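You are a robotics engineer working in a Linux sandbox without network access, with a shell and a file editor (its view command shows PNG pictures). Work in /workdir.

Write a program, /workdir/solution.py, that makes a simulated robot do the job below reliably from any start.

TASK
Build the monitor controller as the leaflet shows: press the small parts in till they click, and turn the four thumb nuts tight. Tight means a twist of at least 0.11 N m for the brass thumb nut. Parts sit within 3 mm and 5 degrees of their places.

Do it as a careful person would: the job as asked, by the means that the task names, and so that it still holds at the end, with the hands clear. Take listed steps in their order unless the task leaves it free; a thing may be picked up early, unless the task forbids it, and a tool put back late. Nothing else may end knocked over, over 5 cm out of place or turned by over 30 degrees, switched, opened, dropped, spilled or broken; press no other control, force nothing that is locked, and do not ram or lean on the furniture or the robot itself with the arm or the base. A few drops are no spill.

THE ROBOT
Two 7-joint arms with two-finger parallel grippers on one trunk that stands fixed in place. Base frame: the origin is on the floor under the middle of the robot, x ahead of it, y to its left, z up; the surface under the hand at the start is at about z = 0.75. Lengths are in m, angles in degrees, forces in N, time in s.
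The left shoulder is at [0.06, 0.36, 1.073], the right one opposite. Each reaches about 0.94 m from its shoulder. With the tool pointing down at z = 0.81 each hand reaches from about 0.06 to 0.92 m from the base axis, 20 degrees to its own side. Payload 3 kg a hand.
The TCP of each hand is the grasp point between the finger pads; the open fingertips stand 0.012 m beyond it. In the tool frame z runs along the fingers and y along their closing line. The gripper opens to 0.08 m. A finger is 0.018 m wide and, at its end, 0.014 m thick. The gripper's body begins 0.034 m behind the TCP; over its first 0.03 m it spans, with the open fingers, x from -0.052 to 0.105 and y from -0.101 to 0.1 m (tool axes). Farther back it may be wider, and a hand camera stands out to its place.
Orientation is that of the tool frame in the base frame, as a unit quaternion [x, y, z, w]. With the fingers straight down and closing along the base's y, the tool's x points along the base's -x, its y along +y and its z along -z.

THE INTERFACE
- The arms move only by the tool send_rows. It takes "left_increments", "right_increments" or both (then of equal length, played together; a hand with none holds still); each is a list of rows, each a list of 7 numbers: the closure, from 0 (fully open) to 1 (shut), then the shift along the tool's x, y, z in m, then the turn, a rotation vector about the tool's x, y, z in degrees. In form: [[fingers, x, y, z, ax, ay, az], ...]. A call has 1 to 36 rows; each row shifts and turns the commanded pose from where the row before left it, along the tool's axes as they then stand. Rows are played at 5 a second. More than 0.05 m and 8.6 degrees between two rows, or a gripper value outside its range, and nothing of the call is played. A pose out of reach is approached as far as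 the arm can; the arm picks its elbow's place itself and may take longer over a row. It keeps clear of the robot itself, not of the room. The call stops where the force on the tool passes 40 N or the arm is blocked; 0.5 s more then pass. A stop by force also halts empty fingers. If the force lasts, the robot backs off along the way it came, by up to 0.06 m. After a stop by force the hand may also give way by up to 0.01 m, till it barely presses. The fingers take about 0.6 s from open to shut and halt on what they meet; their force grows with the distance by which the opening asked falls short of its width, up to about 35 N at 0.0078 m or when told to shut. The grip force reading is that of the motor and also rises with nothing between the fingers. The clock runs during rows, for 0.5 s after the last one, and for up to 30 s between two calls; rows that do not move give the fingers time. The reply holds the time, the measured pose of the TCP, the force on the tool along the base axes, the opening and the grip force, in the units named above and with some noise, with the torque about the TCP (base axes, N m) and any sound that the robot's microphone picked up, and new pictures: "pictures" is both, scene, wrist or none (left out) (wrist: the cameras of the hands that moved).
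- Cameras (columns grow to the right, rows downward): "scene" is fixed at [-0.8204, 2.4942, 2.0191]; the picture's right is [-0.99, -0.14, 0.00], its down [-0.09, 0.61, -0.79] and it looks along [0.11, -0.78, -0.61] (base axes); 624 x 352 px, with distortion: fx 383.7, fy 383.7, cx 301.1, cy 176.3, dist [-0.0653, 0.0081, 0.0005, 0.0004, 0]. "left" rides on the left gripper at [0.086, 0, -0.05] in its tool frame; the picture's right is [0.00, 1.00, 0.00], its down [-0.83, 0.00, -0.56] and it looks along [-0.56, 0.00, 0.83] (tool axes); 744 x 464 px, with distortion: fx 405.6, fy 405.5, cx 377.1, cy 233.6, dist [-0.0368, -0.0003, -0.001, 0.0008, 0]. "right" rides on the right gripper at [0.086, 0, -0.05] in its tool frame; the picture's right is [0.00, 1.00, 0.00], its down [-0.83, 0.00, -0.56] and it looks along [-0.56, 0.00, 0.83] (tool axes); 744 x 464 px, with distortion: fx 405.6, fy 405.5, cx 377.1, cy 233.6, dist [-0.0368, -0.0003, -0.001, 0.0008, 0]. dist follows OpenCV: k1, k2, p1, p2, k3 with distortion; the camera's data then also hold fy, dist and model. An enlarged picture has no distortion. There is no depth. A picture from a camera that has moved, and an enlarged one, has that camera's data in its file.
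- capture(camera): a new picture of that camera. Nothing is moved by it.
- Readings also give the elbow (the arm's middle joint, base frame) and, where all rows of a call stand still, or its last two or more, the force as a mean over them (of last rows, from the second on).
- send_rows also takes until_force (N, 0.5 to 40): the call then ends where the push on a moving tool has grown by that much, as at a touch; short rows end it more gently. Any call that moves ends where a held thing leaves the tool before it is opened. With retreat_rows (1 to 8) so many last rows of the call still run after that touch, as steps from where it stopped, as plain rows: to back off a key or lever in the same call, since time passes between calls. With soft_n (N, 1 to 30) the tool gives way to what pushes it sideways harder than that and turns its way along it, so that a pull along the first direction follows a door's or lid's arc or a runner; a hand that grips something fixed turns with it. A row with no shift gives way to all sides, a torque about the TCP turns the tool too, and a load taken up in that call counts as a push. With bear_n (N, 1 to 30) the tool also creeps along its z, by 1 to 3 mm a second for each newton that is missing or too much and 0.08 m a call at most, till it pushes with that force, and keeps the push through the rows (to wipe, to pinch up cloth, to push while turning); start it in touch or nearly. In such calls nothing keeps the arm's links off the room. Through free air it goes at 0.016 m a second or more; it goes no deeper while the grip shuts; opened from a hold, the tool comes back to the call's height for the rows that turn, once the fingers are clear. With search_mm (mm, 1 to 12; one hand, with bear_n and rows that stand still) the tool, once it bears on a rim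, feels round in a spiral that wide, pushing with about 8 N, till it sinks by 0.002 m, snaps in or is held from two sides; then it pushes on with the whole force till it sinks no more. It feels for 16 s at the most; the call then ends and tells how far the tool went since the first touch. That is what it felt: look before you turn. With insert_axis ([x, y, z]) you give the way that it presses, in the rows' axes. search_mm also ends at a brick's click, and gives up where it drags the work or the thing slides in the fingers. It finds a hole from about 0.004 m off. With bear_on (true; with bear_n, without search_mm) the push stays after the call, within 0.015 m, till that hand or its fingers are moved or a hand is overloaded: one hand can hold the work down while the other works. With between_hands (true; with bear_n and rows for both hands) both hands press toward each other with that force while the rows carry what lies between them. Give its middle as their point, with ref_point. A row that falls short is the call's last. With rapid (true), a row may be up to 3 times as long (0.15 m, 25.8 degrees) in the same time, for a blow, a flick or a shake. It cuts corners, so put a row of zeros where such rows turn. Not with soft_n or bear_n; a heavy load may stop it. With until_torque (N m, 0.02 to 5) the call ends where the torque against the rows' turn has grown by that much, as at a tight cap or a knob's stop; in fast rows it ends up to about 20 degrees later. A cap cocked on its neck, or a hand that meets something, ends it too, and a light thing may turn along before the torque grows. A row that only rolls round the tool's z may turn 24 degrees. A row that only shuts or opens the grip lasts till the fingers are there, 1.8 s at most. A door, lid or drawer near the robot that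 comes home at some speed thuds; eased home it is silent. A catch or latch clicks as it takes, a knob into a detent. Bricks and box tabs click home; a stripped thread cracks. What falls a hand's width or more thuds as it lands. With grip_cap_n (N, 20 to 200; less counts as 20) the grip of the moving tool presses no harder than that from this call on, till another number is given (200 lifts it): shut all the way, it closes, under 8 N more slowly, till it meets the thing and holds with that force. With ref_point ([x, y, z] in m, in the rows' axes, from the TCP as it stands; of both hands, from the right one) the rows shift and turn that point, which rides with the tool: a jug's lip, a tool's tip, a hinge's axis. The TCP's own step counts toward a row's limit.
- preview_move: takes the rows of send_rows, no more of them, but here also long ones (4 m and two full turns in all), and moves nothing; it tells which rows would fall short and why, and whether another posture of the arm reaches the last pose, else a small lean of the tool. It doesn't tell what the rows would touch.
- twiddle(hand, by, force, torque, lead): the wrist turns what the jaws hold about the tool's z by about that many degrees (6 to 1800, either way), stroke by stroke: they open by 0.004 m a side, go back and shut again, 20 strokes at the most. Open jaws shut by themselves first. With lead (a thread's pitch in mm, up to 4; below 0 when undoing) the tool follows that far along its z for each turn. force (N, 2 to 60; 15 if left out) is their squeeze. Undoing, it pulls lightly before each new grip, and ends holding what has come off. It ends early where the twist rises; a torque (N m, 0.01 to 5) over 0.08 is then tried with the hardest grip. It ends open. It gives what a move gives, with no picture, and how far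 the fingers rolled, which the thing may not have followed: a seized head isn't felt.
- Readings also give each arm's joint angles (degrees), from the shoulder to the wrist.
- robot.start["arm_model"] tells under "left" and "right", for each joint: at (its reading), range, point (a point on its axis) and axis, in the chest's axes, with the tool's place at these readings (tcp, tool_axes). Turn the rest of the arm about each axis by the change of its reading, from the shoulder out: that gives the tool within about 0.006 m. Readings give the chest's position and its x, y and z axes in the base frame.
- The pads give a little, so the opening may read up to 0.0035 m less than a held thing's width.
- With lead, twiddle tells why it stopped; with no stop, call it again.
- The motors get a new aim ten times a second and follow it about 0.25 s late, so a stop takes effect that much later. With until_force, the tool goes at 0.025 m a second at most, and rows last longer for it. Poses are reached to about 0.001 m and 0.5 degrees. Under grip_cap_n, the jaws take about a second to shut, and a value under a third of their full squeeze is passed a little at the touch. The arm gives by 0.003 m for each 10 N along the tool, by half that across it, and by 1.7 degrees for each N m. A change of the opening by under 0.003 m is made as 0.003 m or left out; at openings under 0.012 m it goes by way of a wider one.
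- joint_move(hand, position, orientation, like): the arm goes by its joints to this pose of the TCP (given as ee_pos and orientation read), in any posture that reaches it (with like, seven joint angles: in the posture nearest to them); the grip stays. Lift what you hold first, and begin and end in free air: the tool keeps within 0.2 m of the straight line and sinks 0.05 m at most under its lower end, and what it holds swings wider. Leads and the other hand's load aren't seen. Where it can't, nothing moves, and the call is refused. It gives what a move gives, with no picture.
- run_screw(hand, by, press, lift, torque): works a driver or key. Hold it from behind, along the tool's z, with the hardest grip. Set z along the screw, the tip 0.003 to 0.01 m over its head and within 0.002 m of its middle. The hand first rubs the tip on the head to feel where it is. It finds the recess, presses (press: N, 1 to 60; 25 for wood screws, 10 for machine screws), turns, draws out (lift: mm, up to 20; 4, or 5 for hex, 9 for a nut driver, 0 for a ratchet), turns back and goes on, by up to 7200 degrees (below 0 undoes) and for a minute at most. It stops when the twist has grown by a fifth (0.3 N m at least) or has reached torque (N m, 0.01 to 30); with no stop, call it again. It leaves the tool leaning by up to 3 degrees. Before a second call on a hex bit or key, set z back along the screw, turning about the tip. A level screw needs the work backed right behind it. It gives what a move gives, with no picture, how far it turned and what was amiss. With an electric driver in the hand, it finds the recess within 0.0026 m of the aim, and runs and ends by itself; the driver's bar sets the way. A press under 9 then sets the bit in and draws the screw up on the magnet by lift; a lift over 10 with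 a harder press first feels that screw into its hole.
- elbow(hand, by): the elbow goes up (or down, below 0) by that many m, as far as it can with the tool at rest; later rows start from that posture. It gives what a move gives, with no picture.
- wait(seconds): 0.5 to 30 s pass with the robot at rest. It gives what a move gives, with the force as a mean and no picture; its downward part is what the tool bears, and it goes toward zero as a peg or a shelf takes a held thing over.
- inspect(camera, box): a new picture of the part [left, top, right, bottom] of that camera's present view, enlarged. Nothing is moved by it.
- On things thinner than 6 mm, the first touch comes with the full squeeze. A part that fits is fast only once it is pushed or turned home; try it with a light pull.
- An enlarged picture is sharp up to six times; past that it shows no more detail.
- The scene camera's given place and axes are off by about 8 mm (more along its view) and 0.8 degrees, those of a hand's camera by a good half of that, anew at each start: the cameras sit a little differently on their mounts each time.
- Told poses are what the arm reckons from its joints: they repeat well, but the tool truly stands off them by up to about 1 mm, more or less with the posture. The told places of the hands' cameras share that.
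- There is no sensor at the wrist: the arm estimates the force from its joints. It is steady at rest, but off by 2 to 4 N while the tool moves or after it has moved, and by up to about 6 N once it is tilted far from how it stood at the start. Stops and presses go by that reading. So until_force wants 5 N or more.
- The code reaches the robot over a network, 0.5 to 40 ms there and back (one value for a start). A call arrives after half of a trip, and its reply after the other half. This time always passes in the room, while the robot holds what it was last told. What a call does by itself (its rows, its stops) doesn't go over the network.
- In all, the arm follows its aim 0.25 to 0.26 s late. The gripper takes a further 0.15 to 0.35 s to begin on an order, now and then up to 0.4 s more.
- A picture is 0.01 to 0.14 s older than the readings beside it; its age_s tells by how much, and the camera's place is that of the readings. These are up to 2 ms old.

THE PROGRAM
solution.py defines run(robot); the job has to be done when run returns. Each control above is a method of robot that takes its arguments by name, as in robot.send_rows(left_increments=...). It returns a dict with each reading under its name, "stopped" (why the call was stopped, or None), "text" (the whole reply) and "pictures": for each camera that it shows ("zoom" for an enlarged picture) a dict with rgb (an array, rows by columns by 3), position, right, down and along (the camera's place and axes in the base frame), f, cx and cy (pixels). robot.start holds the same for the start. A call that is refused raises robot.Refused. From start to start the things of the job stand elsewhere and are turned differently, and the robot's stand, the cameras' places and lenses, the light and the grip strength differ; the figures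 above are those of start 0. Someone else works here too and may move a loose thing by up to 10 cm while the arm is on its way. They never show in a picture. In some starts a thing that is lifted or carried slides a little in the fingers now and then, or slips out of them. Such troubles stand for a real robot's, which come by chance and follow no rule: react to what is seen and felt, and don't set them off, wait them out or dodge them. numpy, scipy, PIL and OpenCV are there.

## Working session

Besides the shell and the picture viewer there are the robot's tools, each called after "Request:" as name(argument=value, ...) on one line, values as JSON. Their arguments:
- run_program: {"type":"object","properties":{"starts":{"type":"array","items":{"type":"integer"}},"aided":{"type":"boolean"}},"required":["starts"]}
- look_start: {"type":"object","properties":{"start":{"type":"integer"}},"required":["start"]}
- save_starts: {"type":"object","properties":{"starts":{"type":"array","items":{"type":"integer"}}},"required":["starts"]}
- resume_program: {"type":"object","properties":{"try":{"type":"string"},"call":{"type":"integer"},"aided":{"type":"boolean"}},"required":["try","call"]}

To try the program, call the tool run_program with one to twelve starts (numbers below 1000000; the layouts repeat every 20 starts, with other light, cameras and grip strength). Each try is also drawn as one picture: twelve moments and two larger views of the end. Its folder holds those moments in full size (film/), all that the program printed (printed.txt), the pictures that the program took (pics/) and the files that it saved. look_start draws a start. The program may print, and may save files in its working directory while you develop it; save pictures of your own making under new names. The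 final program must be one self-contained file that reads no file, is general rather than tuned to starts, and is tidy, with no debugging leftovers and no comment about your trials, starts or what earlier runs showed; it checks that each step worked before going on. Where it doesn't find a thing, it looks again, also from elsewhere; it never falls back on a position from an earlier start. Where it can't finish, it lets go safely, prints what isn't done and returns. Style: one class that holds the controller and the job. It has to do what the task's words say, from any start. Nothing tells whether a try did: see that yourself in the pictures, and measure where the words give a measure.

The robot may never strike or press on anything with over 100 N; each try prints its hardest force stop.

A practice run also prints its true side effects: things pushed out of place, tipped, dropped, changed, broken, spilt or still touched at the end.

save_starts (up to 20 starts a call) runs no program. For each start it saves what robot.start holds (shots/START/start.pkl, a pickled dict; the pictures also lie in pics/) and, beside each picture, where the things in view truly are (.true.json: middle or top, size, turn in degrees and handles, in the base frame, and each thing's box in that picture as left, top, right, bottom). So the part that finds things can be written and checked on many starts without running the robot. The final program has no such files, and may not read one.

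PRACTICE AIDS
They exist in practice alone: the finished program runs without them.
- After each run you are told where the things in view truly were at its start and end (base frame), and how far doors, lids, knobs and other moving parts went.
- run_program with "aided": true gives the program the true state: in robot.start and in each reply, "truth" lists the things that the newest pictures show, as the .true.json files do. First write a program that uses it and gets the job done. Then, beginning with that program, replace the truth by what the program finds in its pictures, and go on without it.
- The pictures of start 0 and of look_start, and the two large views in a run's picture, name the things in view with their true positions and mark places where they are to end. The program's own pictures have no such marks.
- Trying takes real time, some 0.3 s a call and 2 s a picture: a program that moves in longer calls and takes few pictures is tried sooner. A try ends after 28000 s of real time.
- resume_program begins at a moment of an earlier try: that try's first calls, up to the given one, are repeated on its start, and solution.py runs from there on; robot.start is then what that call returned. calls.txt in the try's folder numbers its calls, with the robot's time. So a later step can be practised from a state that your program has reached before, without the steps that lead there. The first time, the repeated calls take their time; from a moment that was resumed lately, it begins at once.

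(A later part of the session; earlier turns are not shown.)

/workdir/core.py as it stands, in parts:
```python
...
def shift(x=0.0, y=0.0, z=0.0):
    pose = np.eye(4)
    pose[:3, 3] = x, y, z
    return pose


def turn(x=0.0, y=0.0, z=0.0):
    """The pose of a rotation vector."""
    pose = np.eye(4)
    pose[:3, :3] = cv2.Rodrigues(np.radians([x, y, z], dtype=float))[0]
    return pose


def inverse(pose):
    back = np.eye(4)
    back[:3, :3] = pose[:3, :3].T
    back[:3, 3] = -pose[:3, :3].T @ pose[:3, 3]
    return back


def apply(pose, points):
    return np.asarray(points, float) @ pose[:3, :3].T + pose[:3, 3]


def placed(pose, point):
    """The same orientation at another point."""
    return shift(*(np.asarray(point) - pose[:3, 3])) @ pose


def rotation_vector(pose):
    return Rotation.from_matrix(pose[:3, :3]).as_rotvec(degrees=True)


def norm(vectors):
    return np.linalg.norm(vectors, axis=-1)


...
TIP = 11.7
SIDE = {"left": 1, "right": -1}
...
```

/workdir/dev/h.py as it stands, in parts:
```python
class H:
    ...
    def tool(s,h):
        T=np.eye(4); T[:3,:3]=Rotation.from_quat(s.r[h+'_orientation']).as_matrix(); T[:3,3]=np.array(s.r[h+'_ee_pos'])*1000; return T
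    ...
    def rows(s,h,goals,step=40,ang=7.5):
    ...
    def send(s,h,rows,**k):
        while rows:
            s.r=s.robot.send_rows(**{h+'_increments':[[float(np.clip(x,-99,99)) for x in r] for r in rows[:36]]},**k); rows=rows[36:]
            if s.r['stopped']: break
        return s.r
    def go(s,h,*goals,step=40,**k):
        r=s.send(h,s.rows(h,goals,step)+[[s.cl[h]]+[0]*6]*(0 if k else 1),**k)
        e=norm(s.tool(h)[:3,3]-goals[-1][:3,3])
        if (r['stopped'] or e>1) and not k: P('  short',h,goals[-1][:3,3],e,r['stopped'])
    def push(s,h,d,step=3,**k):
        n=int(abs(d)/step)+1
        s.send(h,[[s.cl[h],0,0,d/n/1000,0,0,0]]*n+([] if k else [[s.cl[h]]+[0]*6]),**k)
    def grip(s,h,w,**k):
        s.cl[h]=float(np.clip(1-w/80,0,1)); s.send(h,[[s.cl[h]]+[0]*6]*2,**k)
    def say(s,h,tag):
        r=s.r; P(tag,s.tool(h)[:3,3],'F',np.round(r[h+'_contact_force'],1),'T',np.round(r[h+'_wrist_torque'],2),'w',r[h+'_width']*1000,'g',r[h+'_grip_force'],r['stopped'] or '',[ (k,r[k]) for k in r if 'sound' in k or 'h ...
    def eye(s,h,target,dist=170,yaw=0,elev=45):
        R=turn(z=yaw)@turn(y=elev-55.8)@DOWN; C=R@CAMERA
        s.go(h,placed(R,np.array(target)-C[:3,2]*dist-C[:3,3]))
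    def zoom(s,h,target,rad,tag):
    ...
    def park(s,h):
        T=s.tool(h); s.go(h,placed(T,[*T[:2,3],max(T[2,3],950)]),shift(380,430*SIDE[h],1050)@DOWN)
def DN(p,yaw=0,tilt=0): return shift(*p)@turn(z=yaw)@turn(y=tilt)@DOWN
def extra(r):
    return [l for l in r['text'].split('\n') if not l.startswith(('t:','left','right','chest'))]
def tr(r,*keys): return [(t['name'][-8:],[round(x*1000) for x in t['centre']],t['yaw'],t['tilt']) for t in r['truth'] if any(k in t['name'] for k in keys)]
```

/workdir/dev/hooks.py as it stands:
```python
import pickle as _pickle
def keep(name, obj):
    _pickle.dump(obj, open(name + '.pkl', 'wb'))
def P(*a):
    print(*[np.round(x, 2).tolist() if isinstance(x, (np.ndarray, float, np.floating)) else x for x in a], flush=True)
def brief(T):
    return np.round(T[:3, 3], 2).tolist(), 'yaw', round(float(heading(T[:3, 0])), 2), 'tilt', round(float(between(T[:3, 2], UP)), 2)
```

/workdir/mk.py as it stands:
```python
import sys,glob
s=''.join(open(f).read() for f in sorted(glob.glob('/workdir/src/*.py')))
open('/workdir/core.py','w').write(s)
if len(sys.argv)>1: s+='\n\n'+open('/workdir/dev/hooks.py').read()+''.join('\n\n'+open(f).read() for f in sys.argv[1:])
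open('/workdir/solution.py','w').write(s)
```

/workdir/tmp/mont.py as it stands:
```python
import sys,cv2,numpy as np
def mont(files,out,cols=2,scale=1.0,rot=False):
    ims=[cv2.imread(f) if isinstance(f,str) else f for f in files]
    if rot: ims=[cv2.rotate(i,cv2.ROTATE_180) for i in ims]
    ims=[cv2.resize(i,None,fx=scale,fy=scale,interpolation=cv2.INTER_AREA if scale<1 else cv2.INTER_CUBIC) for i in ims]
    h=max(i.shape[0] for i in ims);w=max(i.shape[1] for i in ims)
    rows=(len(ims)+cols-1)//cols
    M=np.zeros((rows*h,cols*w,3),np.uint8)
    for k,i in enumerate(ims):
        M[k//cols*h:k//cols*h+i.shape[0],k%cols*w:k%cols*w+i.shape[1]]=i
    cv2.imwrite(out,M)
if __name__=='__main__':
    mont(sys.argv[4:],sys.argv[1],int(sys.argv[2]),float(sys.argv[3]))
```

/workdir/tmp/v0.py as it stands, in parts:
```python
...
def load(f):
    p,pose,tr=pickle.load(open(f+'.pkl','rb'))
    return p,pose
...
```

View /workdir/tmp/m.png

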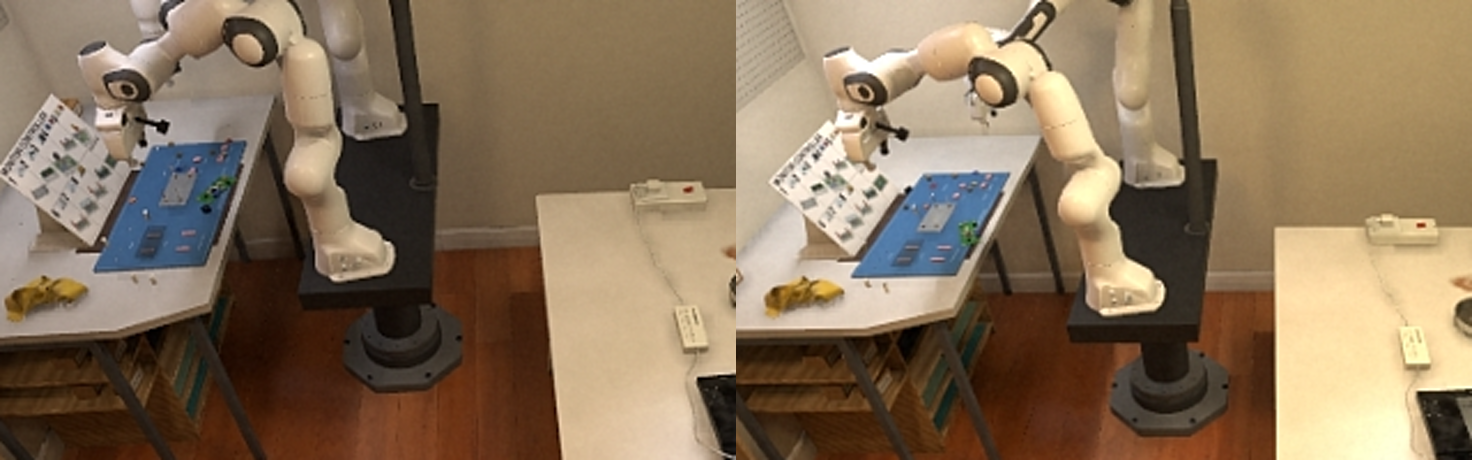

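```bash
cd /workdir && python3 - <<'E'
import cv2,json,pickle,numpy as np
def ray(p,u,z):
    K=np.array([[p['f'],0,p['cx']],[0,p['fy'],p['cy']],[0,0,1]])
    x=cv2.undistortPoints(np.array([[u]],float),K,np.array(p['dist']))[0,0]
    d=np.array(p['right'])*x[0]+np.array(p['down'])*x[1]+np.array(p['along']); o=np.array(p['position'])
    return np.round((o+d*(z-o[2])/d[2])*1000)
for s,pts in ((7,[((480,250),0),((530,248),0),((275,97),.75),((140,100),.75),((210,308),.75),((537,195),.75)]),(4,[((494,295),0),((304,136),.75),((180,137),.75),((215,313),.75),((540,227),.75)])):
    p=pickle.load(open(f'shots/{s}/start.pkl','rb'))['pictures']['scene']
    print(s,[ray(p,(u[0]/2.3+60,u[1]/2.3),z).tolist() for u,z in pts])
E
cat > dev/t1.py <<'E'
def run(robot):
    r=robot.start
    for h in SIDE: P(h,r[h+'_joint angles'],r[h+'_elbow'],r[h+'_ee_pos'])
    s=H(robot); A='right'; B='left'
    r=robot.elbow(hand='right',by=0.3); s.r=r; P(extra(r)); P(r['right_joint angles'],r['right_elbow'],r['right_ee_pos'])
E
python3 mk.py dev/h.py dev/t1.py
```

```text
7 [[-291.0, -602.0, 0.0], [-510.0, -598.0, 0.0], [407.0, -615.0, 750.0], [917.0, -658.0, 750.0], [400.0, 519.0, 750.0], [-510.0, 86.0, 750.0]]
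4 [[-208.0, -631.0, 0.0], [499.0, -686.0, 750.0], [1006.0, -714.0, 750.0], [502.0, 442.0, 750.0], [-420.0, 24.0, 750.0]]
```

Request:
resume_program(try="runs/017_start7", call=89)

```text
start 7: the program ran to its end; ended at 151 s after 1 calls; force stops 0; side effects: ct audio is still touched; picture: runs/019_start7/film.png
truly, at the start (base frame, m): steel controller base middle [0.599, -0.001, 0.784], turned -90.0 degrees; green controller board middle [0.481, 0.002, 0.764], turned -115.0 degrees; white spacer middle [0.619, 0.417, 0.764], turned -129.0 degrees; white spacer middle [0.566, 0.426, 0.764], turned -112.0 degrees; white spacer middle [0.746, 0.258, 0.771], turned 70.0 degrees; white spacer middle [0.658, 0.138, 0.771], turned 43.0 degrees; clear cover middle [0.616, 0.26, 0.767], turned -90.0 degrees; black heat sink middle [0.486, 0.115, 0.766], turned 43.0 degrees; blue audio module middle [0.626, -0.124, 0.76], turned 161.0 degrees; orange fuse middle [0.731, 0.041, 0.76], turned 43.0 degrees; brass thumb nut middle [0.755, -0.154, 0.763], turned 131.0 degrees; brass thumb nut middle [0.535, -0.199, 0.763], turned 12.0 degrees; brass thumb nut middle [0.643, -0.195, 0.763], turned -15.0 degrees; brass thumb nut middle [0.69, -0.266, 0.763], turned -117.0 degrees; blue kit board middle [0.598, 0.045, 0.758], turned -90.0 degrees
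truly, at the end (base frame, m): steel controller base middle [0.592, -0.001, 0.784], turned -91.0 degrees; green controller board middle [0.592, 0.0, 0.779], turned -91.0 degrees; white spacer middle [0.619, 0.417, 0.764], turned -129.0 degrees; white spacer middle [0.566, 0.426, 0.764], turned -112.0 degrees; white spacer middle [0.746, 0.258, 0.771], turned 70.0 degrees; white spacer middle [0.658, 0.138, 0.771], turned 43.0 degrees; clear cover middle [0.616, 0.26, 0.767], turned -90.0 degrees; black heat sink middle [0.595, 0.012, 0.784], turned -1.0 degrees; red firmware module middle [0.499, -0.271, 0.76], turned -26.0 degrees; blue audio module middle [0.499, 0.007, 0.987], turned -180.0 degrees; orange fuse middle [0.731, 0.041, 0.76], turned 43.0 degrees; yellow voltage jumper middle [0.494, -0.185, 0.761], turned 29.0 degrees; brass thumb nut middle [0.755, -0.154, 0.763], turned 131.0 degrees; brass thumb nut middle [0.535, -0.199, 0.763], turned 12.0 degrees; brass thumb nut middle [0.643, -0.195, 0.763], turned -15.0 degrees; brass thumb nut middle [0.69, -0.266, 0.763], turned -117.0 degrees
left [19.1, 1.9, 12.3, 133.8, 68.9, 40.0, -22.4] [0.14, 0.3139, 1.3858] [0.4998, 0.0186, 0.9991]
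right [-51.9, 47.6, 83.4, 138.1, -20.8, 15.8, -51.3] [0.272, -0.4981, 1.2791] [0.5002, -0.0036, 0.9892]
['stops so far: 1, the hardest at 40 N']
[-7.6, 5.4, 41.5, 132.8, 67.6, 35.9, -112.0] [0.1571, -0.3182, 1.382] [0.4997, -0.0037, 0.9892]
```

```bash
cd /workdir
python3 - <<'E'
s=open('/workdir/dev/h.py').read()
s=s.replace("""            s.r=s.robot.send_rows(**{h+'_increments':[[float(np.clip(x,-99,99)) for x in r] for r in rows[:36]]},**k); rows=rows[36:]
            if s.r['stopped']: break
""","""            n=36 if k or len(rows)<14 else 10
            s.r=s.robot.send_rows(**{h+'_increments':[[float(np.clip(x,-99,99)) for x in r] for r in rows[:n]]},**k); rows=rows[n:]
            if s.r['stopped']: break
            if not k and s.tool(h)[2,3]>850 and abs(s.r[h+'_elbow'][1])>0.39:
                P('  elbow',h,s.r[h+'_elbow']); s.r=s.robot.elbow(hand=h,by=0.3)
""").replace("shift(380,430*SIDE[h],1050)","shift(400,340*SIDE[h],1050)")
s=s.replace("if (r['stopped'] or e>1) and not k: P('  short',h,goals[-1][:3,3],e,r['stopped'])","""if (r['stopped'] or e>1.5) and not k: P('  short',h,goals[-1][:3,3],e,r['stopped'])
        if r['stopped'] and not k: raise SystemExit""")
open('/workdir/dev/h.py','w').write(s)
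E
cat > dev/t1.py <<'E'
def run(robot):
    s=H(robot); A='right'; B='left'
    s.go(A,s.tool(A)@shift(8,0,-15),step=4); s.say(A,'a1'); s.go(A,s.tool(A)@shift(30,0,-60),step=15); s.say(A,'a2')
    s.grip(A,80); s.park(A)
    pcb=shift(592,-0.3,773.6)@turn(z=-91); p=apply(pcb,[20,3,7]); G=DN(p+[0,0,26.7],-91)
    s.go(B,G@shift(0,0,-100)); s.go(B,G@shift(0,0,-15),step=20); s.go(B,G@shift(0,0,-4),step=4); s.say(B,'hover')
    s.eye(A,p,300,yaw=10,elev=28)
    r=s.zoom(A,p+[0,0,8],22,'a'); P(tr(r,'audio','green','base')); s.zoom(B,p+[0,0,8],22,'b')
    for dx,dy in ((0,0),(1,0),(-1,0),(2,0),(-2,0),(0,1),(0,-1),(0,2),(0,-2)):
        s.go(B,G@shift(dx,dy,-9),step=4); s.go(B,G@shift(dx,dy,-3),step=4); a=inverse(G)@s.tool(B)
        s.push(B,12,step=1.5,until_force=7); b=inverse(G)@s.tool(B); P(dx,dy,a[:3,3],b[:3,3],s.r['left_contact_force'],s.r.get('heard'))
        s.push(B,-b[2,3]-4,step=3)
    r=s.zoom(A,p+[0,0,8],22,'a'); P(tr(r,'audio','green','base'))
E
python3 mk.py dev/h.py dev/t1.py; tail -1 runs/019_start7/calls.txt
```

```text
90 151.2 s elbow
```

Request:
resume_program(try="runs/019_start7", call=90, aided=true)

```text
start 7: the program ran to its end; ended at 216 s after 49 calls; force stops 0; side effects: ct audio is still touched; picture: runs/020_start7/film.png
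truly, at the start (base frame, m): steel controller base middle [0.599, -0.001, 0.784], turned -90.0 degrees; green controller board middle [0.481, 0.002, 0.764], turned -115.0 degrees; white spacer middle [0.619, 0.417, 0.764], turned -129.0 degrees; white spacer middle [0.566, 0.426, 0.764], turned -112.0 degrees; white spacer middle [0.746, 0.258, 0.771], turned 70.0 degrees; white spacer middle [0.658, 0.138, 0.771], turned 43.0 degrees; clear cover middle [0.616, 0.26, 0.767], turned -90.0 degrees; black heat sink middle [0.486, 0.115, 0.766], turned 43.0 degrees; blue audio module middle [0.626, -0.124, 0.76], turned 161.0 degrees; orange fuse middle [0.731, 0.041, 0.76], turned 43.0 degrees; brass thumb nut middle [0.755, -0.154, 0.763], turned 131.0 degrees; brass thumb nut middle [0.535, -0.199, 0.763], turned 12.0 degrees; brass thumb nut middle [0.643, -0.195, 0.763], turned -15.0 degrees; brass thumb nut middle [0.69, -0.266, 0.763], turned -117.0 degrees; blue kit board middle [0.598, 0.045, 0.758], turned -90.0 degrees
truly, at the end (base frame, m): steel controller base middle [0.591, -0.001, 0.784], turned -91.0 degrees; green controller board middle [0.59, 0.0, 0.779], turned -91.0 degrees; white spacer middle [0.746, 0.258, 0.771], turned 70.0 degrees; white spacer middle [0.658, 0.138, 0.771], turned 43.0 degrees; clear cover middle [0.616, 0.26, 0.767], turned -90.0 degrees; black heat sink middle [0.594, 0.012, 0.784], turned -1.0 degrees; red firmware module middle [0.499, -0.271, 0.76], turned -26.0 degrees; blue audio module middle [0.593, -0.02, 0.795], turned 89.0 degrees; orange fuse middle [0.731, 0.041, 0.76], turned 43.0 degrees; yellow voltage jumper middle [0.494, -0.185, 0.761], turned 29.0 degrees; brass thumb nut middle [0.755, -0.154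, 0.763], turned 131.0 degrees; brass thumb nut middle [0.535, -0.199, 0.763], turned 12.0 degrees; brass thumb nut middle [0.643, -0.195, 0.763], turned -15.0 degrees; brass thumb nut middle [0.69, -0.266, 0.763], turned -117.0 degrees; blue kit board middle [0.598, 0.045, 0.758], turned -90.0 degrees; leaflet middle [0.89, 0.04, 0.883], turned -90.0 degrees
a1 [500.0, -20.1, 993.5] F [-2.2, 1.0, 1.1] T [0.05, 0.01, -0.19] w 34.1 g 0.0  []
a2 [500.5, -83.9, 1015.1] F [-1.0, 0.2, 1.4] T [0.0, 0.09, -0.12] w 34.1 g 0.1  []
hover [594.9, -20.6, 810.8] F [-2.2, -0.5, 1.8] T [-0.08, -0.13, -0.08] w 4.9 g 41.9  []
  short right [431.67, -49.09, 917.32] 48.42 None
[('ler base', [592, -1, 784], -91.0, 0), ('er board', [592, 0, 779], -91.0, 0), ('o module', [595, -20, 794], 89.0, 1)]
0 0 [0.95, -0.17, -3.0] [0.45, -0.16, -0.5] [-0.8, 2.6, 1.8] None
1 0 [0.86, 0.33, -2.5] [0.56, 0.44, -0.4] [-0.2, 0.0, -0.1] None
-1 0 [-0.85, -0.04, -3.4] [-1.05, 0.07, -0.1] [-1.5, -0.6, 1.0] None
2 0 [1.44, -0.68, -3.5] [1.24, -0.47, -1.2] [-2.9, 0.1, 1.3] None
-2 0 [-1.85, -0.12, -3.2] [-1.95, 0.18, -0.7] [-1.4, 1.1, 2.5] None
0 1 [0.07, 1.15, -2.6] [0.27, 1.24, -0.1] [-2.6, 0.0, 2.4] None
0 -1 [0.23, -1.15, -3.0] [-0.06, -0.35, -0.1] [-1.0, 1.3, 2.2] None
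0 2 [-0.31, 2.26, -3.5] [-0.3, 2.66, -0.9] [-0.9, 0.6, 0.0] None
0 -2 [-0.2, -2.65, -3.3] [-0.29, -2.35, -0.8] [-1.0, 1.7, -0.4] None
[('ler base', [591, -1, 784], -91.0, 0), ('er board', [590, 0, 779], -91.0, 0), ('o module', [593, -20, 795], 89.0, 1)]
```

```bash
cd /workdir && python3 tmp/mont.py tmp/m.png 2 1 runs/020_start7/z0*.png
```

```text
(no output)
```

View /workdir/tmp/m.png

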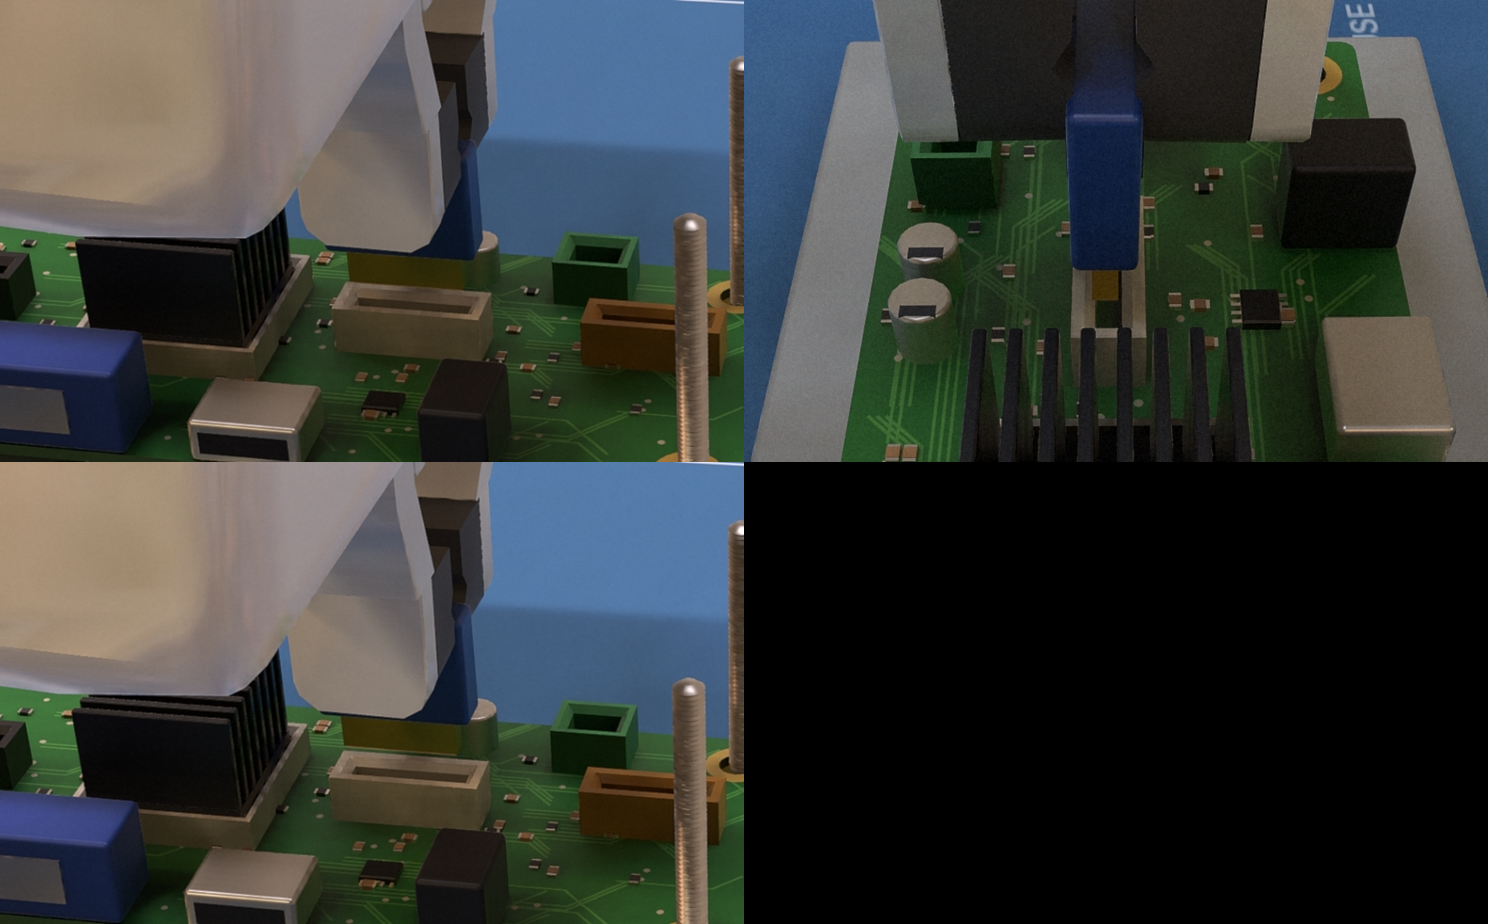

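```bash
cd /workdir && sed -n '95,104p' runs/020_start7/calls.txt | tr '\n' ';'; cat > dev/t1.py <<'E'
def run(robot):
    s=H(robot); A='right'; B='left'
    pcb=shift(592,-0.3,773.6)@turn(z=-91); p=apply(pcb,[20,3,7]); G=DN(p+[0,0,26.7],-91)
    for dx,dy in ((0,0),(-1,0),(1,0),(0,1)):
        s.go(B,G@shift(dx,dy,-9),step=4); s.go(B,G@shift(dx,dy,-3),step=4); a=inverse(G)@s.tool(B); P(dx,dy,a[:3,3])
        for i in range(5):
            s.push(B,2.5); b=inverse(G)@s.tool(B); P('   ',b[:3,3],s.r['left_contact_force'],s.r.get('heard'))
            if b[2,3]>2.5: break
        if dx==dy==0: s.zoom(B,p+[0,0,8],16,'b')
        s.push(B,-2.5*(i+1),step=3)
    r=s.zoom(B,p+[0,0,8],22,'a'); P(tr(r,'audio','green','base'))
E
python3 mk.py dev/h.py dev/t1.py
```

```text
95 160.5 s send_rows;96 163.0 s send_rows;97 164.6 s send_rows;98 166.3 s send_rows;99 167.6 s send_rows;100 169.8 s send_rows;101 169.8 s inspect;102 169.9 s inspect;103 171.0 s send_rows;104 172.2 s send_rows;
```

Request:
resume_program(try="runs/020_start7", call=99, aided=true)

```text
start 7: the program ran to its end; ended at 196 s after 28 calls; force stops 0; side effects: ct audio is still touched; picture: runs/021_start7/film.png
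truly, at the start (base frame, m): steel controller base middle [0.599, -0.001, 0.784], turned -90.0 degrees; green controller board middle [0.481, 0.002, 0.764], turned -115.0 degrees; white spacer middle [0.619, 0.417, 0.764], turned -129.0 degrees; white spacer middle [0.566, 0.426, 0.764], turned -112.0 degrees; white spacer middle [0.746, 0.258, 0.771], turned 70.0 degrees; white spacer middle [0.658, 0.138, 0.771], turned 43.0 degrees; clear cover middle [0.616, 0.26, 0.767], turned -90.0 degrees; black heat sink middle [0.486, 0.115, 0.766], turned 43.0 degrees; blue audio module middle [0.626, -0.124, 0.76], turned 161.0 degrees; orange fuse middle [0.731, 0.041, 0.76], turned 43.0 degrees; brass thumb nut middle [0.755, -0.154, 0.763], turned 131.0 degrees; brass thumb nut middle [0.535, -0.199, 0.763], turned 12.0 degrees; brass thumb nut middle [0.643, -0.195, 0.763], turned -15.0 degrees; brass thumb nut middle [0.69, -0.266, 0.763], turned -117.0 degrees; blue kit board middle [0.598, 0.045, 0.758], turned -90.0 degrees
truly, at the end (base frame, m): steel controller base middle [0.592, 0.001, 0.784], turned -91.0 degrees; green controller board middle [0.593, 0.001, 0.785], turned -91.0 degrees; white spacer middle [0.658, 0.138, 0.771], turned 43.0 degrees; black heat sink middle [0.596, 0.013, 0.789], turned -1.0 degrees; red firmware module middle [0.499, -0.271, 0.76], turned -26.0 degrees; blue audio module middle [0.595, -0.019, 0.794], turned 89.0 degrees; orange fuse middle [0.731, 0.041, 0.76], turned 43.0 degrees; yellow voltage jumper middle [0.494, -0.185, 0.761], turned 29.0 degrees; brass thumb nut middle [0.755, -0.154, 0.763], turned 131.0 degrees; brass thumb nut middle [0.535, -0.199, 0.763], turned 12.0 degrees; brass thumb nut middle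 [0.643, -0.195, 0.763], turned -15.0 degrees; brass thumb nut middle [0.69, -0.266, 0.763], turned -117.0 degrees; blue kit board middle [0.598, 0.045, 0.758], turned -90.0 degrees; leaflet middle [0.89, 0.04, 0.883], turned -90.0 degrees
0 0 [0.35, -0.16, -3.4]
    [0.44, -0.56, -1.4] [-0.7, 0.1, 2.0] None
    [-0.05, -0.15, -0.1] [-1.7, 0.1, 5.1] None
    [-0.35, 0.06, 0.1] [-3.1, 1.2, 8.7] None
    [-0.55, 0.26, 0.2] [-3.1, 0.7, 14.0] None
    [-0.85, 0.16, 3.7] [-2.0, -1.1, 9.8] snap
-1 0 [-0.75, 0.06, -2.7]
    [-0.75, 0.06, -0.3] [0.0, 1.5, 0.7] None
    [-0.95, 0.17, 2.1] [0.6, 0.5, 1.2] None
    [-0.85, 0.26, 4.0] [0.2, 0.8, 1.1] None
1 0 [0.26, 0.35, -4.1]
    [0.75, 0.24, -0.7] [-2.3, -4.6, 0.5] None
    [0.56, 0.44, 0.6] [-2.5, -2.1, 1.4] None
    [0.56, 0.74, 3.2] [-2.2, -2.3, 1.1] None
0 1 [0.17, 0.95, -3.4]
    [0.37, 1.14, -0.9] [-1.7, 0.7, 3.8] None
    [0.07, 1.05, 1.4] [-1.5, 1.3, 3.6] None
    [-0.03, 1.15, 4.3] [-1.7, 1.6, 3.2] None
[('ler base', [592, 1, 784], -91.0, 0), ('er board', [593, 1, 785], -91.0, 5), ('o module', [595, -19, 794], 89.0, 0)]
```

```bash
cd /workdir && sed -n '100,109p' runs/021_start7/calls.txt | tr '\n' ';'; cat > dev/t1.py <<'E'
def run(robot):
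    s=H(robot); A='right'; B='left'
    for i in range(4):
        s.push(B,2.5); s.say(B,'more')
    s.push(B,-14); s.grip(B,14); s.push(B,-60,step=10)
    s.eye(B,[594,-20,785],150,yaw=0,elev=45); r=s.zoom(B,[594,-20,785],22,'a'); P(tr(r,'audio','green','base'))
    s.park(A)
    base=shift(592,-1,0)@turn(z=-91); h=B
    for (x,y,z),(a,b) in zip(((658,138,757),(746,258,757),(619,417,750),(566,426,750)),((63,22),(63,-22),(-63,22),(-63,-22))):
        G=DN([x,y,z+20+TIP],-90)
        s.grip(h,24); s.go(h,placed(s.tool(h),[*s.tool(h)[:2,3],900]),G@shift(0,0,-100),G@shift(0,0,-25)); s.go(h,G,step=6); s.grip(h,0,grip_cap_n=25); s.say(h,'grip')
        G2=DN(apply(base,[a,b,812+20+TIP]),-91)
        s.go(h,G@shift(0,0,-100),G2@shift(0,0,-40)); s.go(h,G2@shift(0,0,-4),step=6); s.say(h,'hover')
        r=s.zoom(h,apply(G2,[0,0,25]),22,'sp'); P([t for t in tr(r,'spacer') if t[1][2]>800])
        s.push(h,50,step=3,until_force=7); s.say(h,'down')
        if s.tool(h)[2,3]>825:
            s.send(h,[[1]+[0]*6]*3,bear_n=8,search_mm=4); s.say(h,'search'); P(extra(s.r))
        s.grip(h,18); s.push(h,-50,step=10)
    s.eye(B,[592,0,785],220,yaw=0,elev=50); r=s.zoom(B,[592,0,785],70,'a'); P(tr(r,'spacer','green','base'))
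E
python3 mk.py dev/h.py dev/t1.py
```

```text
100 168.8 s send_rows;101 169.9 s send_rows;102 170.9 s send_rows;103 171.8 s send_rows;104 172.8 s send_rows;105 173.7 s send_rows;106 174.6 s send_rows;107 174.7 s inspect;108 176.4 s send_rows;109 177.6 s send_rows;
```

Request:
resume_program(try="runs/021_start7", call=106, aided=true)

```text
start 7: the program ran to its end; ended at 279 s after 60 calls; force stops 0; side effects: none; picture: runs/022_start7/film.png
truly, at the start (base frame, m): steel controller base middle [0.599, -0.001, 0.784], turned -90.0 degrees; green controller board middle [0.481, 0.002, 0.764], turned -115.0 degrees; white spacer middle [0.619, 0.417, 0.764], turned -129.0 degrees; white spacer middle [0.566, 0.426, 0.764], turned -112.0 degrees; white spacer middle [0.746, 0.258, 0.771], turned 70.0 degrees; white spacer middle [0.658, 0.138, 0.771], turned 43.0 degrees; clear cover middle [0.616, 0.26, 0.767], turned -90.0 degrees; black heat sink middle [0.486, 0.115, 0.766], turned 43.0 degrees; blue audio module middle [0.626, -0.124, 0.76], turned 161.0 degrees; orange fuse middle [0.731, 0.041, 0.76], turned 43.0 degrees; brass thumb nut middle [0.755, -0.154, 0.763], turned 131.0 degrees; brass thumb nut middle [0.535, -0.199, 0.763], turned 12.0 degrees; brass thumb nut middle [0.643, -0.195, 0.763], turned -15.0 degrees; brass thumb nut middle [0.69, -0.266, 0.763], turned -117.0 degrees; blue kit board middle [0.598, 0.045, 0.758], turned -90.0 degrees
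truly, at the end (base frame, m): steel controller base middle [0.592, -0.001, 0.784], turned -91.0 degrees; green controller board middle [0.591, 0.0, 0.779], turned -91.0 degrees; white spacer middle [0.616, 0.062, 0.788], turned -129.0 degrees; white spacer middle [0.572, 0.062, 0.788], turned -113.0 degrees; white spacer middle [0.569, -0.063, 0.788], turned 68.0 degrees; white spacer middle [0.614, -0.064, 0.788], turned 41.0 degrees; black heat sink middle [0.595, 0.012, 0.784], turned -1.0 degrees; red firmware module middle [0.499, -0.271, 0.76], turned -26.0 degrees; blue audio module middle [0.594, -0.02, 0.786], turned 89.0 degrees; orange fuse middle [0.731, 0.041, 0.76], turned 43.0 degrees; yellow voltage jumper middle [0.494, -0.185, 0.761], turned 29.0 degrees; brass thumb nut middle [0.755, -0.154, 0.763], turned 131.0 degrees; brass thumb nut middle [0.535, -0.199, 0.763], turned 12.0 degrees; brass thumb nut middle [0.643, -0.195, 0.763], turned -15.0 degrees; brass thumb nut middle [0.69, -0.266, 0.763], turned -117.0 degrees; blue kit board middle [0.598, 0.045, 0.758], turned -90.0 degrees
8.0, 3.7, 25.7] T [0.04, -0.06, 0.02] w 4.9 g 41.8  []
[('ler base', [592, -1, 784], -91.0, 0), ('er board', [591, 0, 779], -91.0, 0), ('o module', [594, -20, 786], 89.0, 0)]
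grip [657.7, 137.9, 789.2] F [-2.1, -1.2, 3.0] T [0.08, -0.15, 0.09] w 11.2 g 24.7  []
hover [613.0, -64.5, 848.3] F [-2.0, 0.7, 2.1] T [-0.18, -0.24, 0.02] w 11.2 g 25.1  []
[('e spacer', [613, -64, 830], 41.0, 1)]
down [613.8, -64.9, 805.5] F [-1.0, 0.4, -0.6] T [-0.04, -0.15, -0.05] w 11.2 g 24.1 stopped in row 17 (left hand): the force on the tool changed by as much as was asked; the commanded pose now lies on the row's line, as far along as the tool got []
  short left [746.0, 258.0, 788.7] 4.01 None
grip [745.8, 258.0, 790.4] F [-1.9, -0.2, 4.7] T [-0.04, -0.49, -0.04] w 10.7 g 22.2  []
hover [569.6, -63.7, 847.4] F [-1.3, 0.7, 3.5] T [-0.2, -0.01, 0.11] w 10.7 g 22.0  []
[('e spacer', [570, -64, 828], 68.0, 0)]
down [570.3, -63.8, 806.9] F [-1.9, 0.3, 3.3] T [-0.17, -0.15, 0.06] w 10.7 g 22.5 stopped in row 17 (left hand): the force on the tool changed by as much as was asked; the commanded pose now lies on the row's line, as far along as the tool got []
  short left [619.0, 417.0, 806.7] 1.9 None
grip [618.8, 416.8, 781.6] F [-0.9, 1.8, 0.6] T [-0.2, -0.02, -0.09] w 11.2 g 22.9  []
  short left [615.1, 61.61, 883.7] 1.72 None
hover [615.3, 62.1, 848.2] F [-1.5, -1.5, 1.8] T [0.1, -0.18, 0.12] w 11.2 g 23.0  []
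[('e spacer', [615, 62, 831], -130.0, 0)]
down [615.4, 61.9, 805.3] F [-2.6, 0.6, 1.7] T [-0.14, -0.16, 0.08] w 11.2 g 23.1 stopped in row 17 (left hand): the force on the tool changed by as much as was asked; the commanded pose now lies on the row's line, as far along as the tool got []
  short left [566.0, 426.0, 806.7] 1.53 None
grip [566.7, 426.2, 781.6] F [-1.7, -0.4, 1.5] T [-0.02, -0.13, 0.03] w 10.7 g 23.0  []
  short left [571.1, 62.37, 883.7] 1.82 None
hover [571.3, 63.0, 848.2] F [-2.1, -0.1, 3.0] T [-0.05, -0.11, 0.03] w 10.7 g 22.6  []
[('e spacer', [571, 63, 831], -113.0, 0)]
down [571.7, 62.3, 805.1] F [-1.3, 1.4, 1.0] T [-0.18, -0.07, -0.01] w 10.7 g 22.1 stopped in row 17 (left hand): the force on the tool changed by as much as was asked; the commanded pose now lies on the row's line, as far along as the tool got []
[('ler base', [592, -1, 784], -91.0, 0), ('er board', [591, 0, 779], -91.0, 0), ('e spacer', [616, 62, 788], -129.0, 0), ('e spacer', [572, 62, 788], -113.0, 0), ('e spacer', [569, -63, 788], 68.0, 0), ('e spacer', [614, -64, 788], 41.0, 0)]
```

```bash
cd /workdir && tail -2 runs/022_start7/calls.txt | tr '\n' ';'; cat > dev/t1.py <<'E'
def run(robot):
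    s=H(robot); A='right'; h='left'
    G=DN([616,260,761+TIP],-90)
    s.grip(h,76); s.go(h,G@shift(0,0,-100),G@shift(0,0,-25)); s.go(h,G,step=6); s.grip(h,0,grip_cap_n=20); s.say(h,'grip')
    G2=DN([592,-1,812-4+TIP],-91)
    s.go(h,G@shift(0,0,-100),G2@shift(0,0,-40)); s.go(h,G2@shift(0,0,-4),step=6); s.say(h,'hover')
    r=s.zoom(h,apply(G2,[50,0,6]),40,'cov'); P(tr(r,'cover','base'))
    s.push(h,25,step=3,until_force=7); s.say(h,'down')
    if s.tool(h)[2,3]>815:
        s.send(h,[[1]+[0]*6]*3,bear_n=8,search_mm=4); s.say(h,'search'); P(extra(s.r))
    s.grip(h,70); s.push(h,-50,step=10); s.park(h)
    h=A; G=DN([535,-199,761.5+TIP],0)
    s.grip(h,30); s.go(h,G@shift(0,0,-100),G@shift(0,0,-25)); s.go(h,G,step=6); s.grip(h,0,grip_cap_n=20); s.say(h,'grip')
    base=shift(592,-1,0)@turn(z=-91); p=apply(base,[63,-22,812]); G2=DN(p+[0,0,4.5+TIP],0)
    s.go(h,G@shift(0,0,-100),G2@shift(0,0,-40)); s.go(h,G2@shift(0,0,-4),step=6); s.say(h,'hover')
    r=s.zoom(h,p+[0,0,6],18,'nut'); P([t for t in tr(r,'nut','cover','base') if t[1][2]>780])
    s.push(h,20,step=2,until_force=6); s.say(h,'down'); r=s.zoom(h,p+[0,0,6],18,'nut')
    for i in range(4):
        s.r=robot.twiddle(hand=h,by=1800 if i else 720,lead=0.7,torque=0.16,force=15); s.say(h,'tw'); P(s.r['t'],extra(s.r))
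        r=s.zoom(h,p+[0,0,0],18,'nut'); P([t for t in tr(r,'nut','cover','base') if t[1][2]>780])
E
python3 mk.py dev/h.py dev/t1.py
```

```text
165 279.2 s send_rows;166 279.2 s inspect;
```

Request:
resume_program(try="runs/022_start7", call=165, aided=true)

```text
start 7: the program ran to its end; ended at 497 s after 31 calls; force stops 0; side effects: none; picture: runs/023_start7/film.png
truly, at the start (base frame, m): steel controller base middle [0.599, -0.001, 0.784], turned -90.0 degrees; green controller board middle [0.481, 0.002, 0.764], turned -115.0 degrees; white spacer middle [0.619, 0.417, 0.764], turned -129.0 degrees; white spacer middle [0.566, 0.426, 0.764], turned -112.0 degrees; white spacer middle [0.746, 0.258, 0.771], turned 70.0 degrees; white spacer middle [0.658, 0.138, 0.771], turned 43.0 degrees; clear cover middle [0.616, 0.26, 0.767], turned -90.0 degrees; black heat sink middle [0.486, 0.115, 0.766], turned 43.0 degrees; blue audio module middle [0.626, -0.124, 0.76], turned 161.0 degrees; orange fuse middle [0.731, 0.041, 0.76], turned 43.0 degrees; brass thumb nut middle [0.755, -0.154, 0.763], turned 131.0 degrees; brass thumb nut middle [0.535, -0.199, 0.763], turned 12.0 degrees; brass thumb nut middle [0.643, -0.195, 0.763], turned -15.0 degrees; brass thumb nut middle [0.69, -0.266, 0.763], turned -117.0 degrees; blue kit board middle [0.598, 0.045, 0.758], turned -90.0 degrees
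truly, at the end (base frame, m): steel controller base middle [0.586, 0.0, 0.784], turned -96.0 degrees; green controller board middle [0.586, 0.0, 0.779], turned -96.0 degrees; white spacer middle [0.614, 0.06, 0.788], turned -134.0 degrees; white spacer middle [0.558, -0.06, 0.788], turned 63.0 degrees; white spacer middle [0.601, -0.065, 0.788], turned 36.0 degrees; clear cover middle [0.587, 0.0, 0.803], turned -96.0 degrees; black heat sink middle [0.59, 0.012, 0.784], turned -6.0 degrees; blue audio module middle [0.587, -0.02, 0.786], turned 84.0 degrees; orange fuse middle [0.731, 0.041, 0.76], turned 43.0 degrees; brass thumb nut middle [0.558, -0.061, 0.811], turned -41.0 degrees; brass thumb nut middle [0.643, -0.195, 0.763], turned -16.0 degrees; blue kit board middle [0.598, 0.045, 0.758], turned -90.0 degrees; leaflet middle [0.892, 0.039, 0.883], turned -91.0 degrees
, 772.8] F [-1.4, 1.3, 1.4] T [-0.26, -0.17, 0.08] w 57.5 g 20.6  []
  short left [592.0, -1.0, 859.7] 2.12 None
hover [591.8, -1.2, 824.7] F [-2.9, 0.5, 0.5] T [-0.23, -0.35, 0.04] w 57.5 g 19.8  []
[('ler base', [592, -1, 784], -91.0, 0), ('ar cover', [592, -2, 818], -91.0, 0)]
down [592.6, -1.4, 809.4] F [-2.7, -0.2, 2.8] T [-0.11, -0.29, 0.0] w 57.5 g 20.0 stopped in row 7 (left hand): the force on the tool changed by as much as was asked; the commanded pose now lies on the row's line, as far along as the tool got []
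  elbow left [-0.059, 0.392, 1.3759]
grip [535.0, -199.1, 773.9] F [-0.3, -1.9, -0.9] T [0.34, 0.05, 0.05] w 16.4 g 16.9  []
hover [569.2, -63.6, 832.4] F [-0.4, -1.1, 1.2] T [0.21, -0.04, 0.22] w 16.4 g 16.9  []
[('ler base', [592, -1, 784], -91.0, 0), ('ar cover', [593, -2, 803], -91.0, 0), ('humb nut', [568, -64, 821], 24.0, 1)]
down [569.6, -63.5, 825.7] F [-1.3, -1.0, -1.2] T [0.22, -0.2, 0.19] w 16.4 g 17.1 stopped in row 6 (right hand): the force on the tool changed by as much as was asked; the commanded pose now lies on the row's line, as far along as the tool got []
tw [566.3, -62.5, 821.7] F [-1.2, -0.8, -0.8] T [0.16, -0.01, 0.03] w 26.3 g 0.0  []
371.2 ['stops so far: 1, the hardest at 40 N', 'fingers rolled: 720.0', 'strokes: 6']
[('ler base', [590, -1, 784], -92.0, 0), ('ar cover', [589, -2, 803], -92.0, 0), ('humb nut', [565, -63, 813], 22.0, 0)]
tw [560.7, -60.1, 819.1] F [-1.5, -0.8, -0.1] T [0.17, 0.03, 0.07] w 26.3 g 0.2  []
435.8 ['stops so far: 1, the hardest at 40 N', 'fingers rolled: 1010.0', 'strokes: 7']
[('ler base', [588, 0, 784], -95.0, 0), ('ar cover', [587, -1, 803], -95.0, 0), ('humb nut', [561, -61, 811], 90.0, 0)]
tw [558.6, -60.4, 817.1] F [-1.4, 0.7, -2.1] T [0.05, 0.03, -0.11] w 26.3 g 0.0 the twist at the wrist rose to the torque asked for []
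485.0 ['stops so far: 1, the hardest at 40 N', 'fingers rolled: 469.0', 'strokes: 5', 'stopped: the twist at the wrist rose to the torque asked for']
[('ler base', [586, 0, 784], -96.0, 0), ('ar cover', [587, 0, 803], -96.0, 0), ('humb nut', [558, -61, 810], -41.0, 0)]
tw [558.5, -60.5, 817.1] F [-0.7, -0.5, -0.9] T [0.04, 0.13, 0.02] w 26.3 g 0.1 the twist at the wrist rose to the torque asked for []
497.4 ['stops so far: 1, the hardest at 40 N', 'fingers rolled: 2.0', 'strokes: 2', 'stopped: the twist at the wrist rose to the torque asked for']
[('ler base', [586, 0, 784], -96.0, 0), ('ar cover', [587, 0, 803], -96.0, 0), ('humb nut', [558, -61, 811], -41.0, 0)]
```

```bash
cd /workdir
cat > dev/t1.py <<'E'
def run(robot):
    s=H(robot); h='right'; rng=np.random.default_rng(0)
    C=[s.tool(h)]
    def to(G,n,still=1,**k):
        rows=[]; A=C[0]; rv=rotation_vector(inverse(A)@G); d=G[:3,3]-A[:3,3]; c=A
        for i in range(1,n+1):
            N=placed(A@turn(*(rv*i/n)),A[:3,3]+d*i/n); S=inverse(c)@N; c=N; rows.append([0,*(S[:3,3]/1000),*rotation_vector(S)])
        s.r=robot.send_rows(**{h+'_increments':rows+[[0]*7]*still},**k); C[0]=G
    def err(G): return np.round(s.tool(h)[:3,3]-G[:3,3],1).tolist()+[round(float(norm(rotation_vector(inverse(G)@s.tool(h)))),1)]
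    to(DN([590,0,900]),10)
    for i in range(7):
        G=DN([590,0,900]+rng.uniform(-60,60,3)*[1,1,.5],rng.uniform(-20,20)); to(G,6); a=err(G)
        s.r=robot.wait(seconds=1); b=err(G)
        to(shift(0,0,-10)@G,3); c=err(shift(0,0,-10)@G)
        e=np.array(c[:3]); G2=shift(*-e)@shift(0,0,-14)@G; to(G2,2); d=err(shift(0,0,-14)@G)
        to(shift(0,0,-8)@G2,4,0,until_force=8); f=err(shift(0,0,-22)@G)
        P(a,b,'down',c,'fix',d,'uf',f)
    G=DN([590,0,900]); to(G,6); P('steps',err(G))
    for ax in (0,1):
        o=[]
        for k in list(range(1,9))+list(range(7,-5,-1)):
            d=np.zeros(3); d[ax]=0.3*k; to(shift(*d)@G,1,1); o.append(err(G)[ax])
        P(o); to(G,1)
E
python3 mk.py dev/h.py dev/t1.py
```

```text
(no output)
```

Request:
run_program(starts=[8], aided=true)

```text
start 8: the program ran to its end; ended at 95 s after 79 calls; force stops 0; side effects: none; picture: runs/024_start8/film.png
truly, at the start (base frame, m): steel controller base middle [0.565, -0.061, 0.786], turned 92.0 degrees; green controller board middle [0.416, 0.184, 0.772], turned 136.0 degrees; white spacer middle [0.533, 0.393, 0.764], turned -34.0 degrees; white spacer middle [0.636, 0.247, 0.771], turned -52.0 degrees; white spacer middle [0.471, -0.059, 0.771], turned -18.0 degrees; clear cover middle [0.516, 0.21, 0.767], turned -90.0 degrees; yellow voltage jumper middle [0.485, -0.272, 0.761], turned 26.0 degrees; brass thumb nut middle [0.619, -0.204, 0.763], turned 167.0 degrees; brass thumb nut middle [0.578, -0.199, 0.763], turned -61.0 degrees; blue kit board middle [0.498, -0.005, 0.758], turned -90.0 degrees; yellow cloth middle [0.754, 0.422, 0.772], its own corners [[0.644, 0.391, 0.751], [0.767, 0.386, 0.751], [0.798, 0.503, 0.751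], [0.725, 0.368, 0.772]], 18% lying open; leaflet middle [0.785, -0.019, 0.883], turned -87.0 degrees
truly, at the end (base frame, m): steel controller base middle [0.565, -0.061, 0.786], turned 92.0 degrees; green controller board middle [0.416, 0.184, 0.772], turned 136.0 degrees; white spacer middle [0.533, 0.393, 0.764], turned -34.0 degrees; white spacer middle [0.636, 0.247, 0.771], turned -52.0 degrees; clear cover middle [0.516, 0.21, 0.767], turned -90.0 degrees; brass thumb nut middle [0.619, -0.204, 0.763], turned 167.0 degrees; brass thumb nut middle [0.578, -0.199, 0.763], turned -61.0 degrees; blue kit board middle [0.498, -0.005, 0.758], turned -90.0 degrees; leaflet middle [0.785, -0.019, 0.883], turned -87.0 degrees; yellow cloth middle [0.754, 0.422, 0.772], its own corners [[0.644, 0.391, 0.751], [0.767, 0.386, 0.751], [0.798, 0.503, 0.751], [0.725, 0.368, 0.772]], 18% lying open
[-0.1, -0.1, -0.6, 0.2] [-0.2, -0.1, -0.4, 0.2] down [-0.2, 0.1, -0.2, 0.3] fix [-0.1, 0.0, 0.0, 0.3] uf [-0.2, -0.1, -0.1, 0.2]
[-0.6, -0.1, -0.2, 0.3] [-0.6, -0.3, -0.2, 0.3] down [-0.6, -0.2, 0.3, 0.3] fix [0.4, -0.0, -0.6, 0.3] uf [0.5, -0.1, -0.2, 0.3]
[-0.0, -0.5, 0.1, 0.2] [-0.1, -0.5, -0.1, 0.2] down [0.1, -0.5, 0.0, 0.2] fix [-0.0, -0.0, 0.3, 0.2] uf [-0.3, 0.1, -0.1, 0.2]
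[-0.6, 0.2, -0.1, 0.2] [-0.6, 0.3, -0.1, 0.2] down [-0.4, 0.1, -0.1, 0.2] fix [-0.4, 0.2, 0.6, 0.2] uf [0.1, 0.1, 0.4, 0.2]
[-0.8, -0.1, 0.5, 0.4] [-0.7, -0.2, 0.6, 0.4] down [-0.8, -0.1, 0.5, 0.4] fix [0.2, -0.2, 0.1, 0.4] uf [-0.3, -0.7, 0.1, 0.5]
[0.0, -0.3, 0.7, 0.4] [0.0, -0.1, 0.5, 0.4] down [-0.3, -0.3, 1.1, 0.4] fix [0.0, -0.1, 0.2, 0.4] uf [-0.3, -0.1, 0.2, 0.4]
[-0.1, 0.2, 0.4, 0.3] [-0.2, 0.2, 0.6, 0.3] down [-0.3, 0.2, 0.4, 0.3] fix [-0.1, 0.1, 0.9, 0.3] uf [0.1, 0.2, 0.4, 0.3]
steps [-0.2, 0.4, 1.4, 0.2]
[-0.2, 0.9, 0.9, 0.9, 0.9, 1.6, 1.6, 1.6, 1.6, 1.6, 1.6, 0.8, 0.8, 0.8, -0.2, -0.2, -0.2, -0.2, -1.1, -1.1]
[0.1, 0.1, 1.3, 1.3, 1.2, 2.2, 2.2, 2.2, 2.1, 2.2, 2.1, 1.1, 1.1, 1.1, -0.0, 0.1, 0.1, -1.1, -1.0, -1.0]
```

```bash
cd /workdir
cat > dev/t1.py <<'E'
def run(robot):
    s=H(robot)
    for h in SIDE:
        s.go(h,DN([420,330*SIDE[h],1000],0,0))
        for w in (80,30,0):
            s.grip(h,w); s.r=robot.wait(seconds=0.5)
            for y in ((-46,46) if w==80 else (0,)):
                s.zoom(h,apply(s.tool(h),[5,y,2]),14 if w!=30 else 22,f'{h}{w}')
        s.grip(h,80)
    s.grip('right',30); s.go('right',DN([450,-40,960],0)); s.go('left',DN([430,330,1000],-90)); s.eye('left',[450,-40,965],260,yaw=-90,elev=25); s.zoom('left',[450,-40,965],25,'side')
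    s.go('right',DN([450,-40,960],50)); s.zoom('left',[450,-40,965],25,'side')
E
python3 mk.py dev/h.py dev/t1.py
```

```text
(no output)
```

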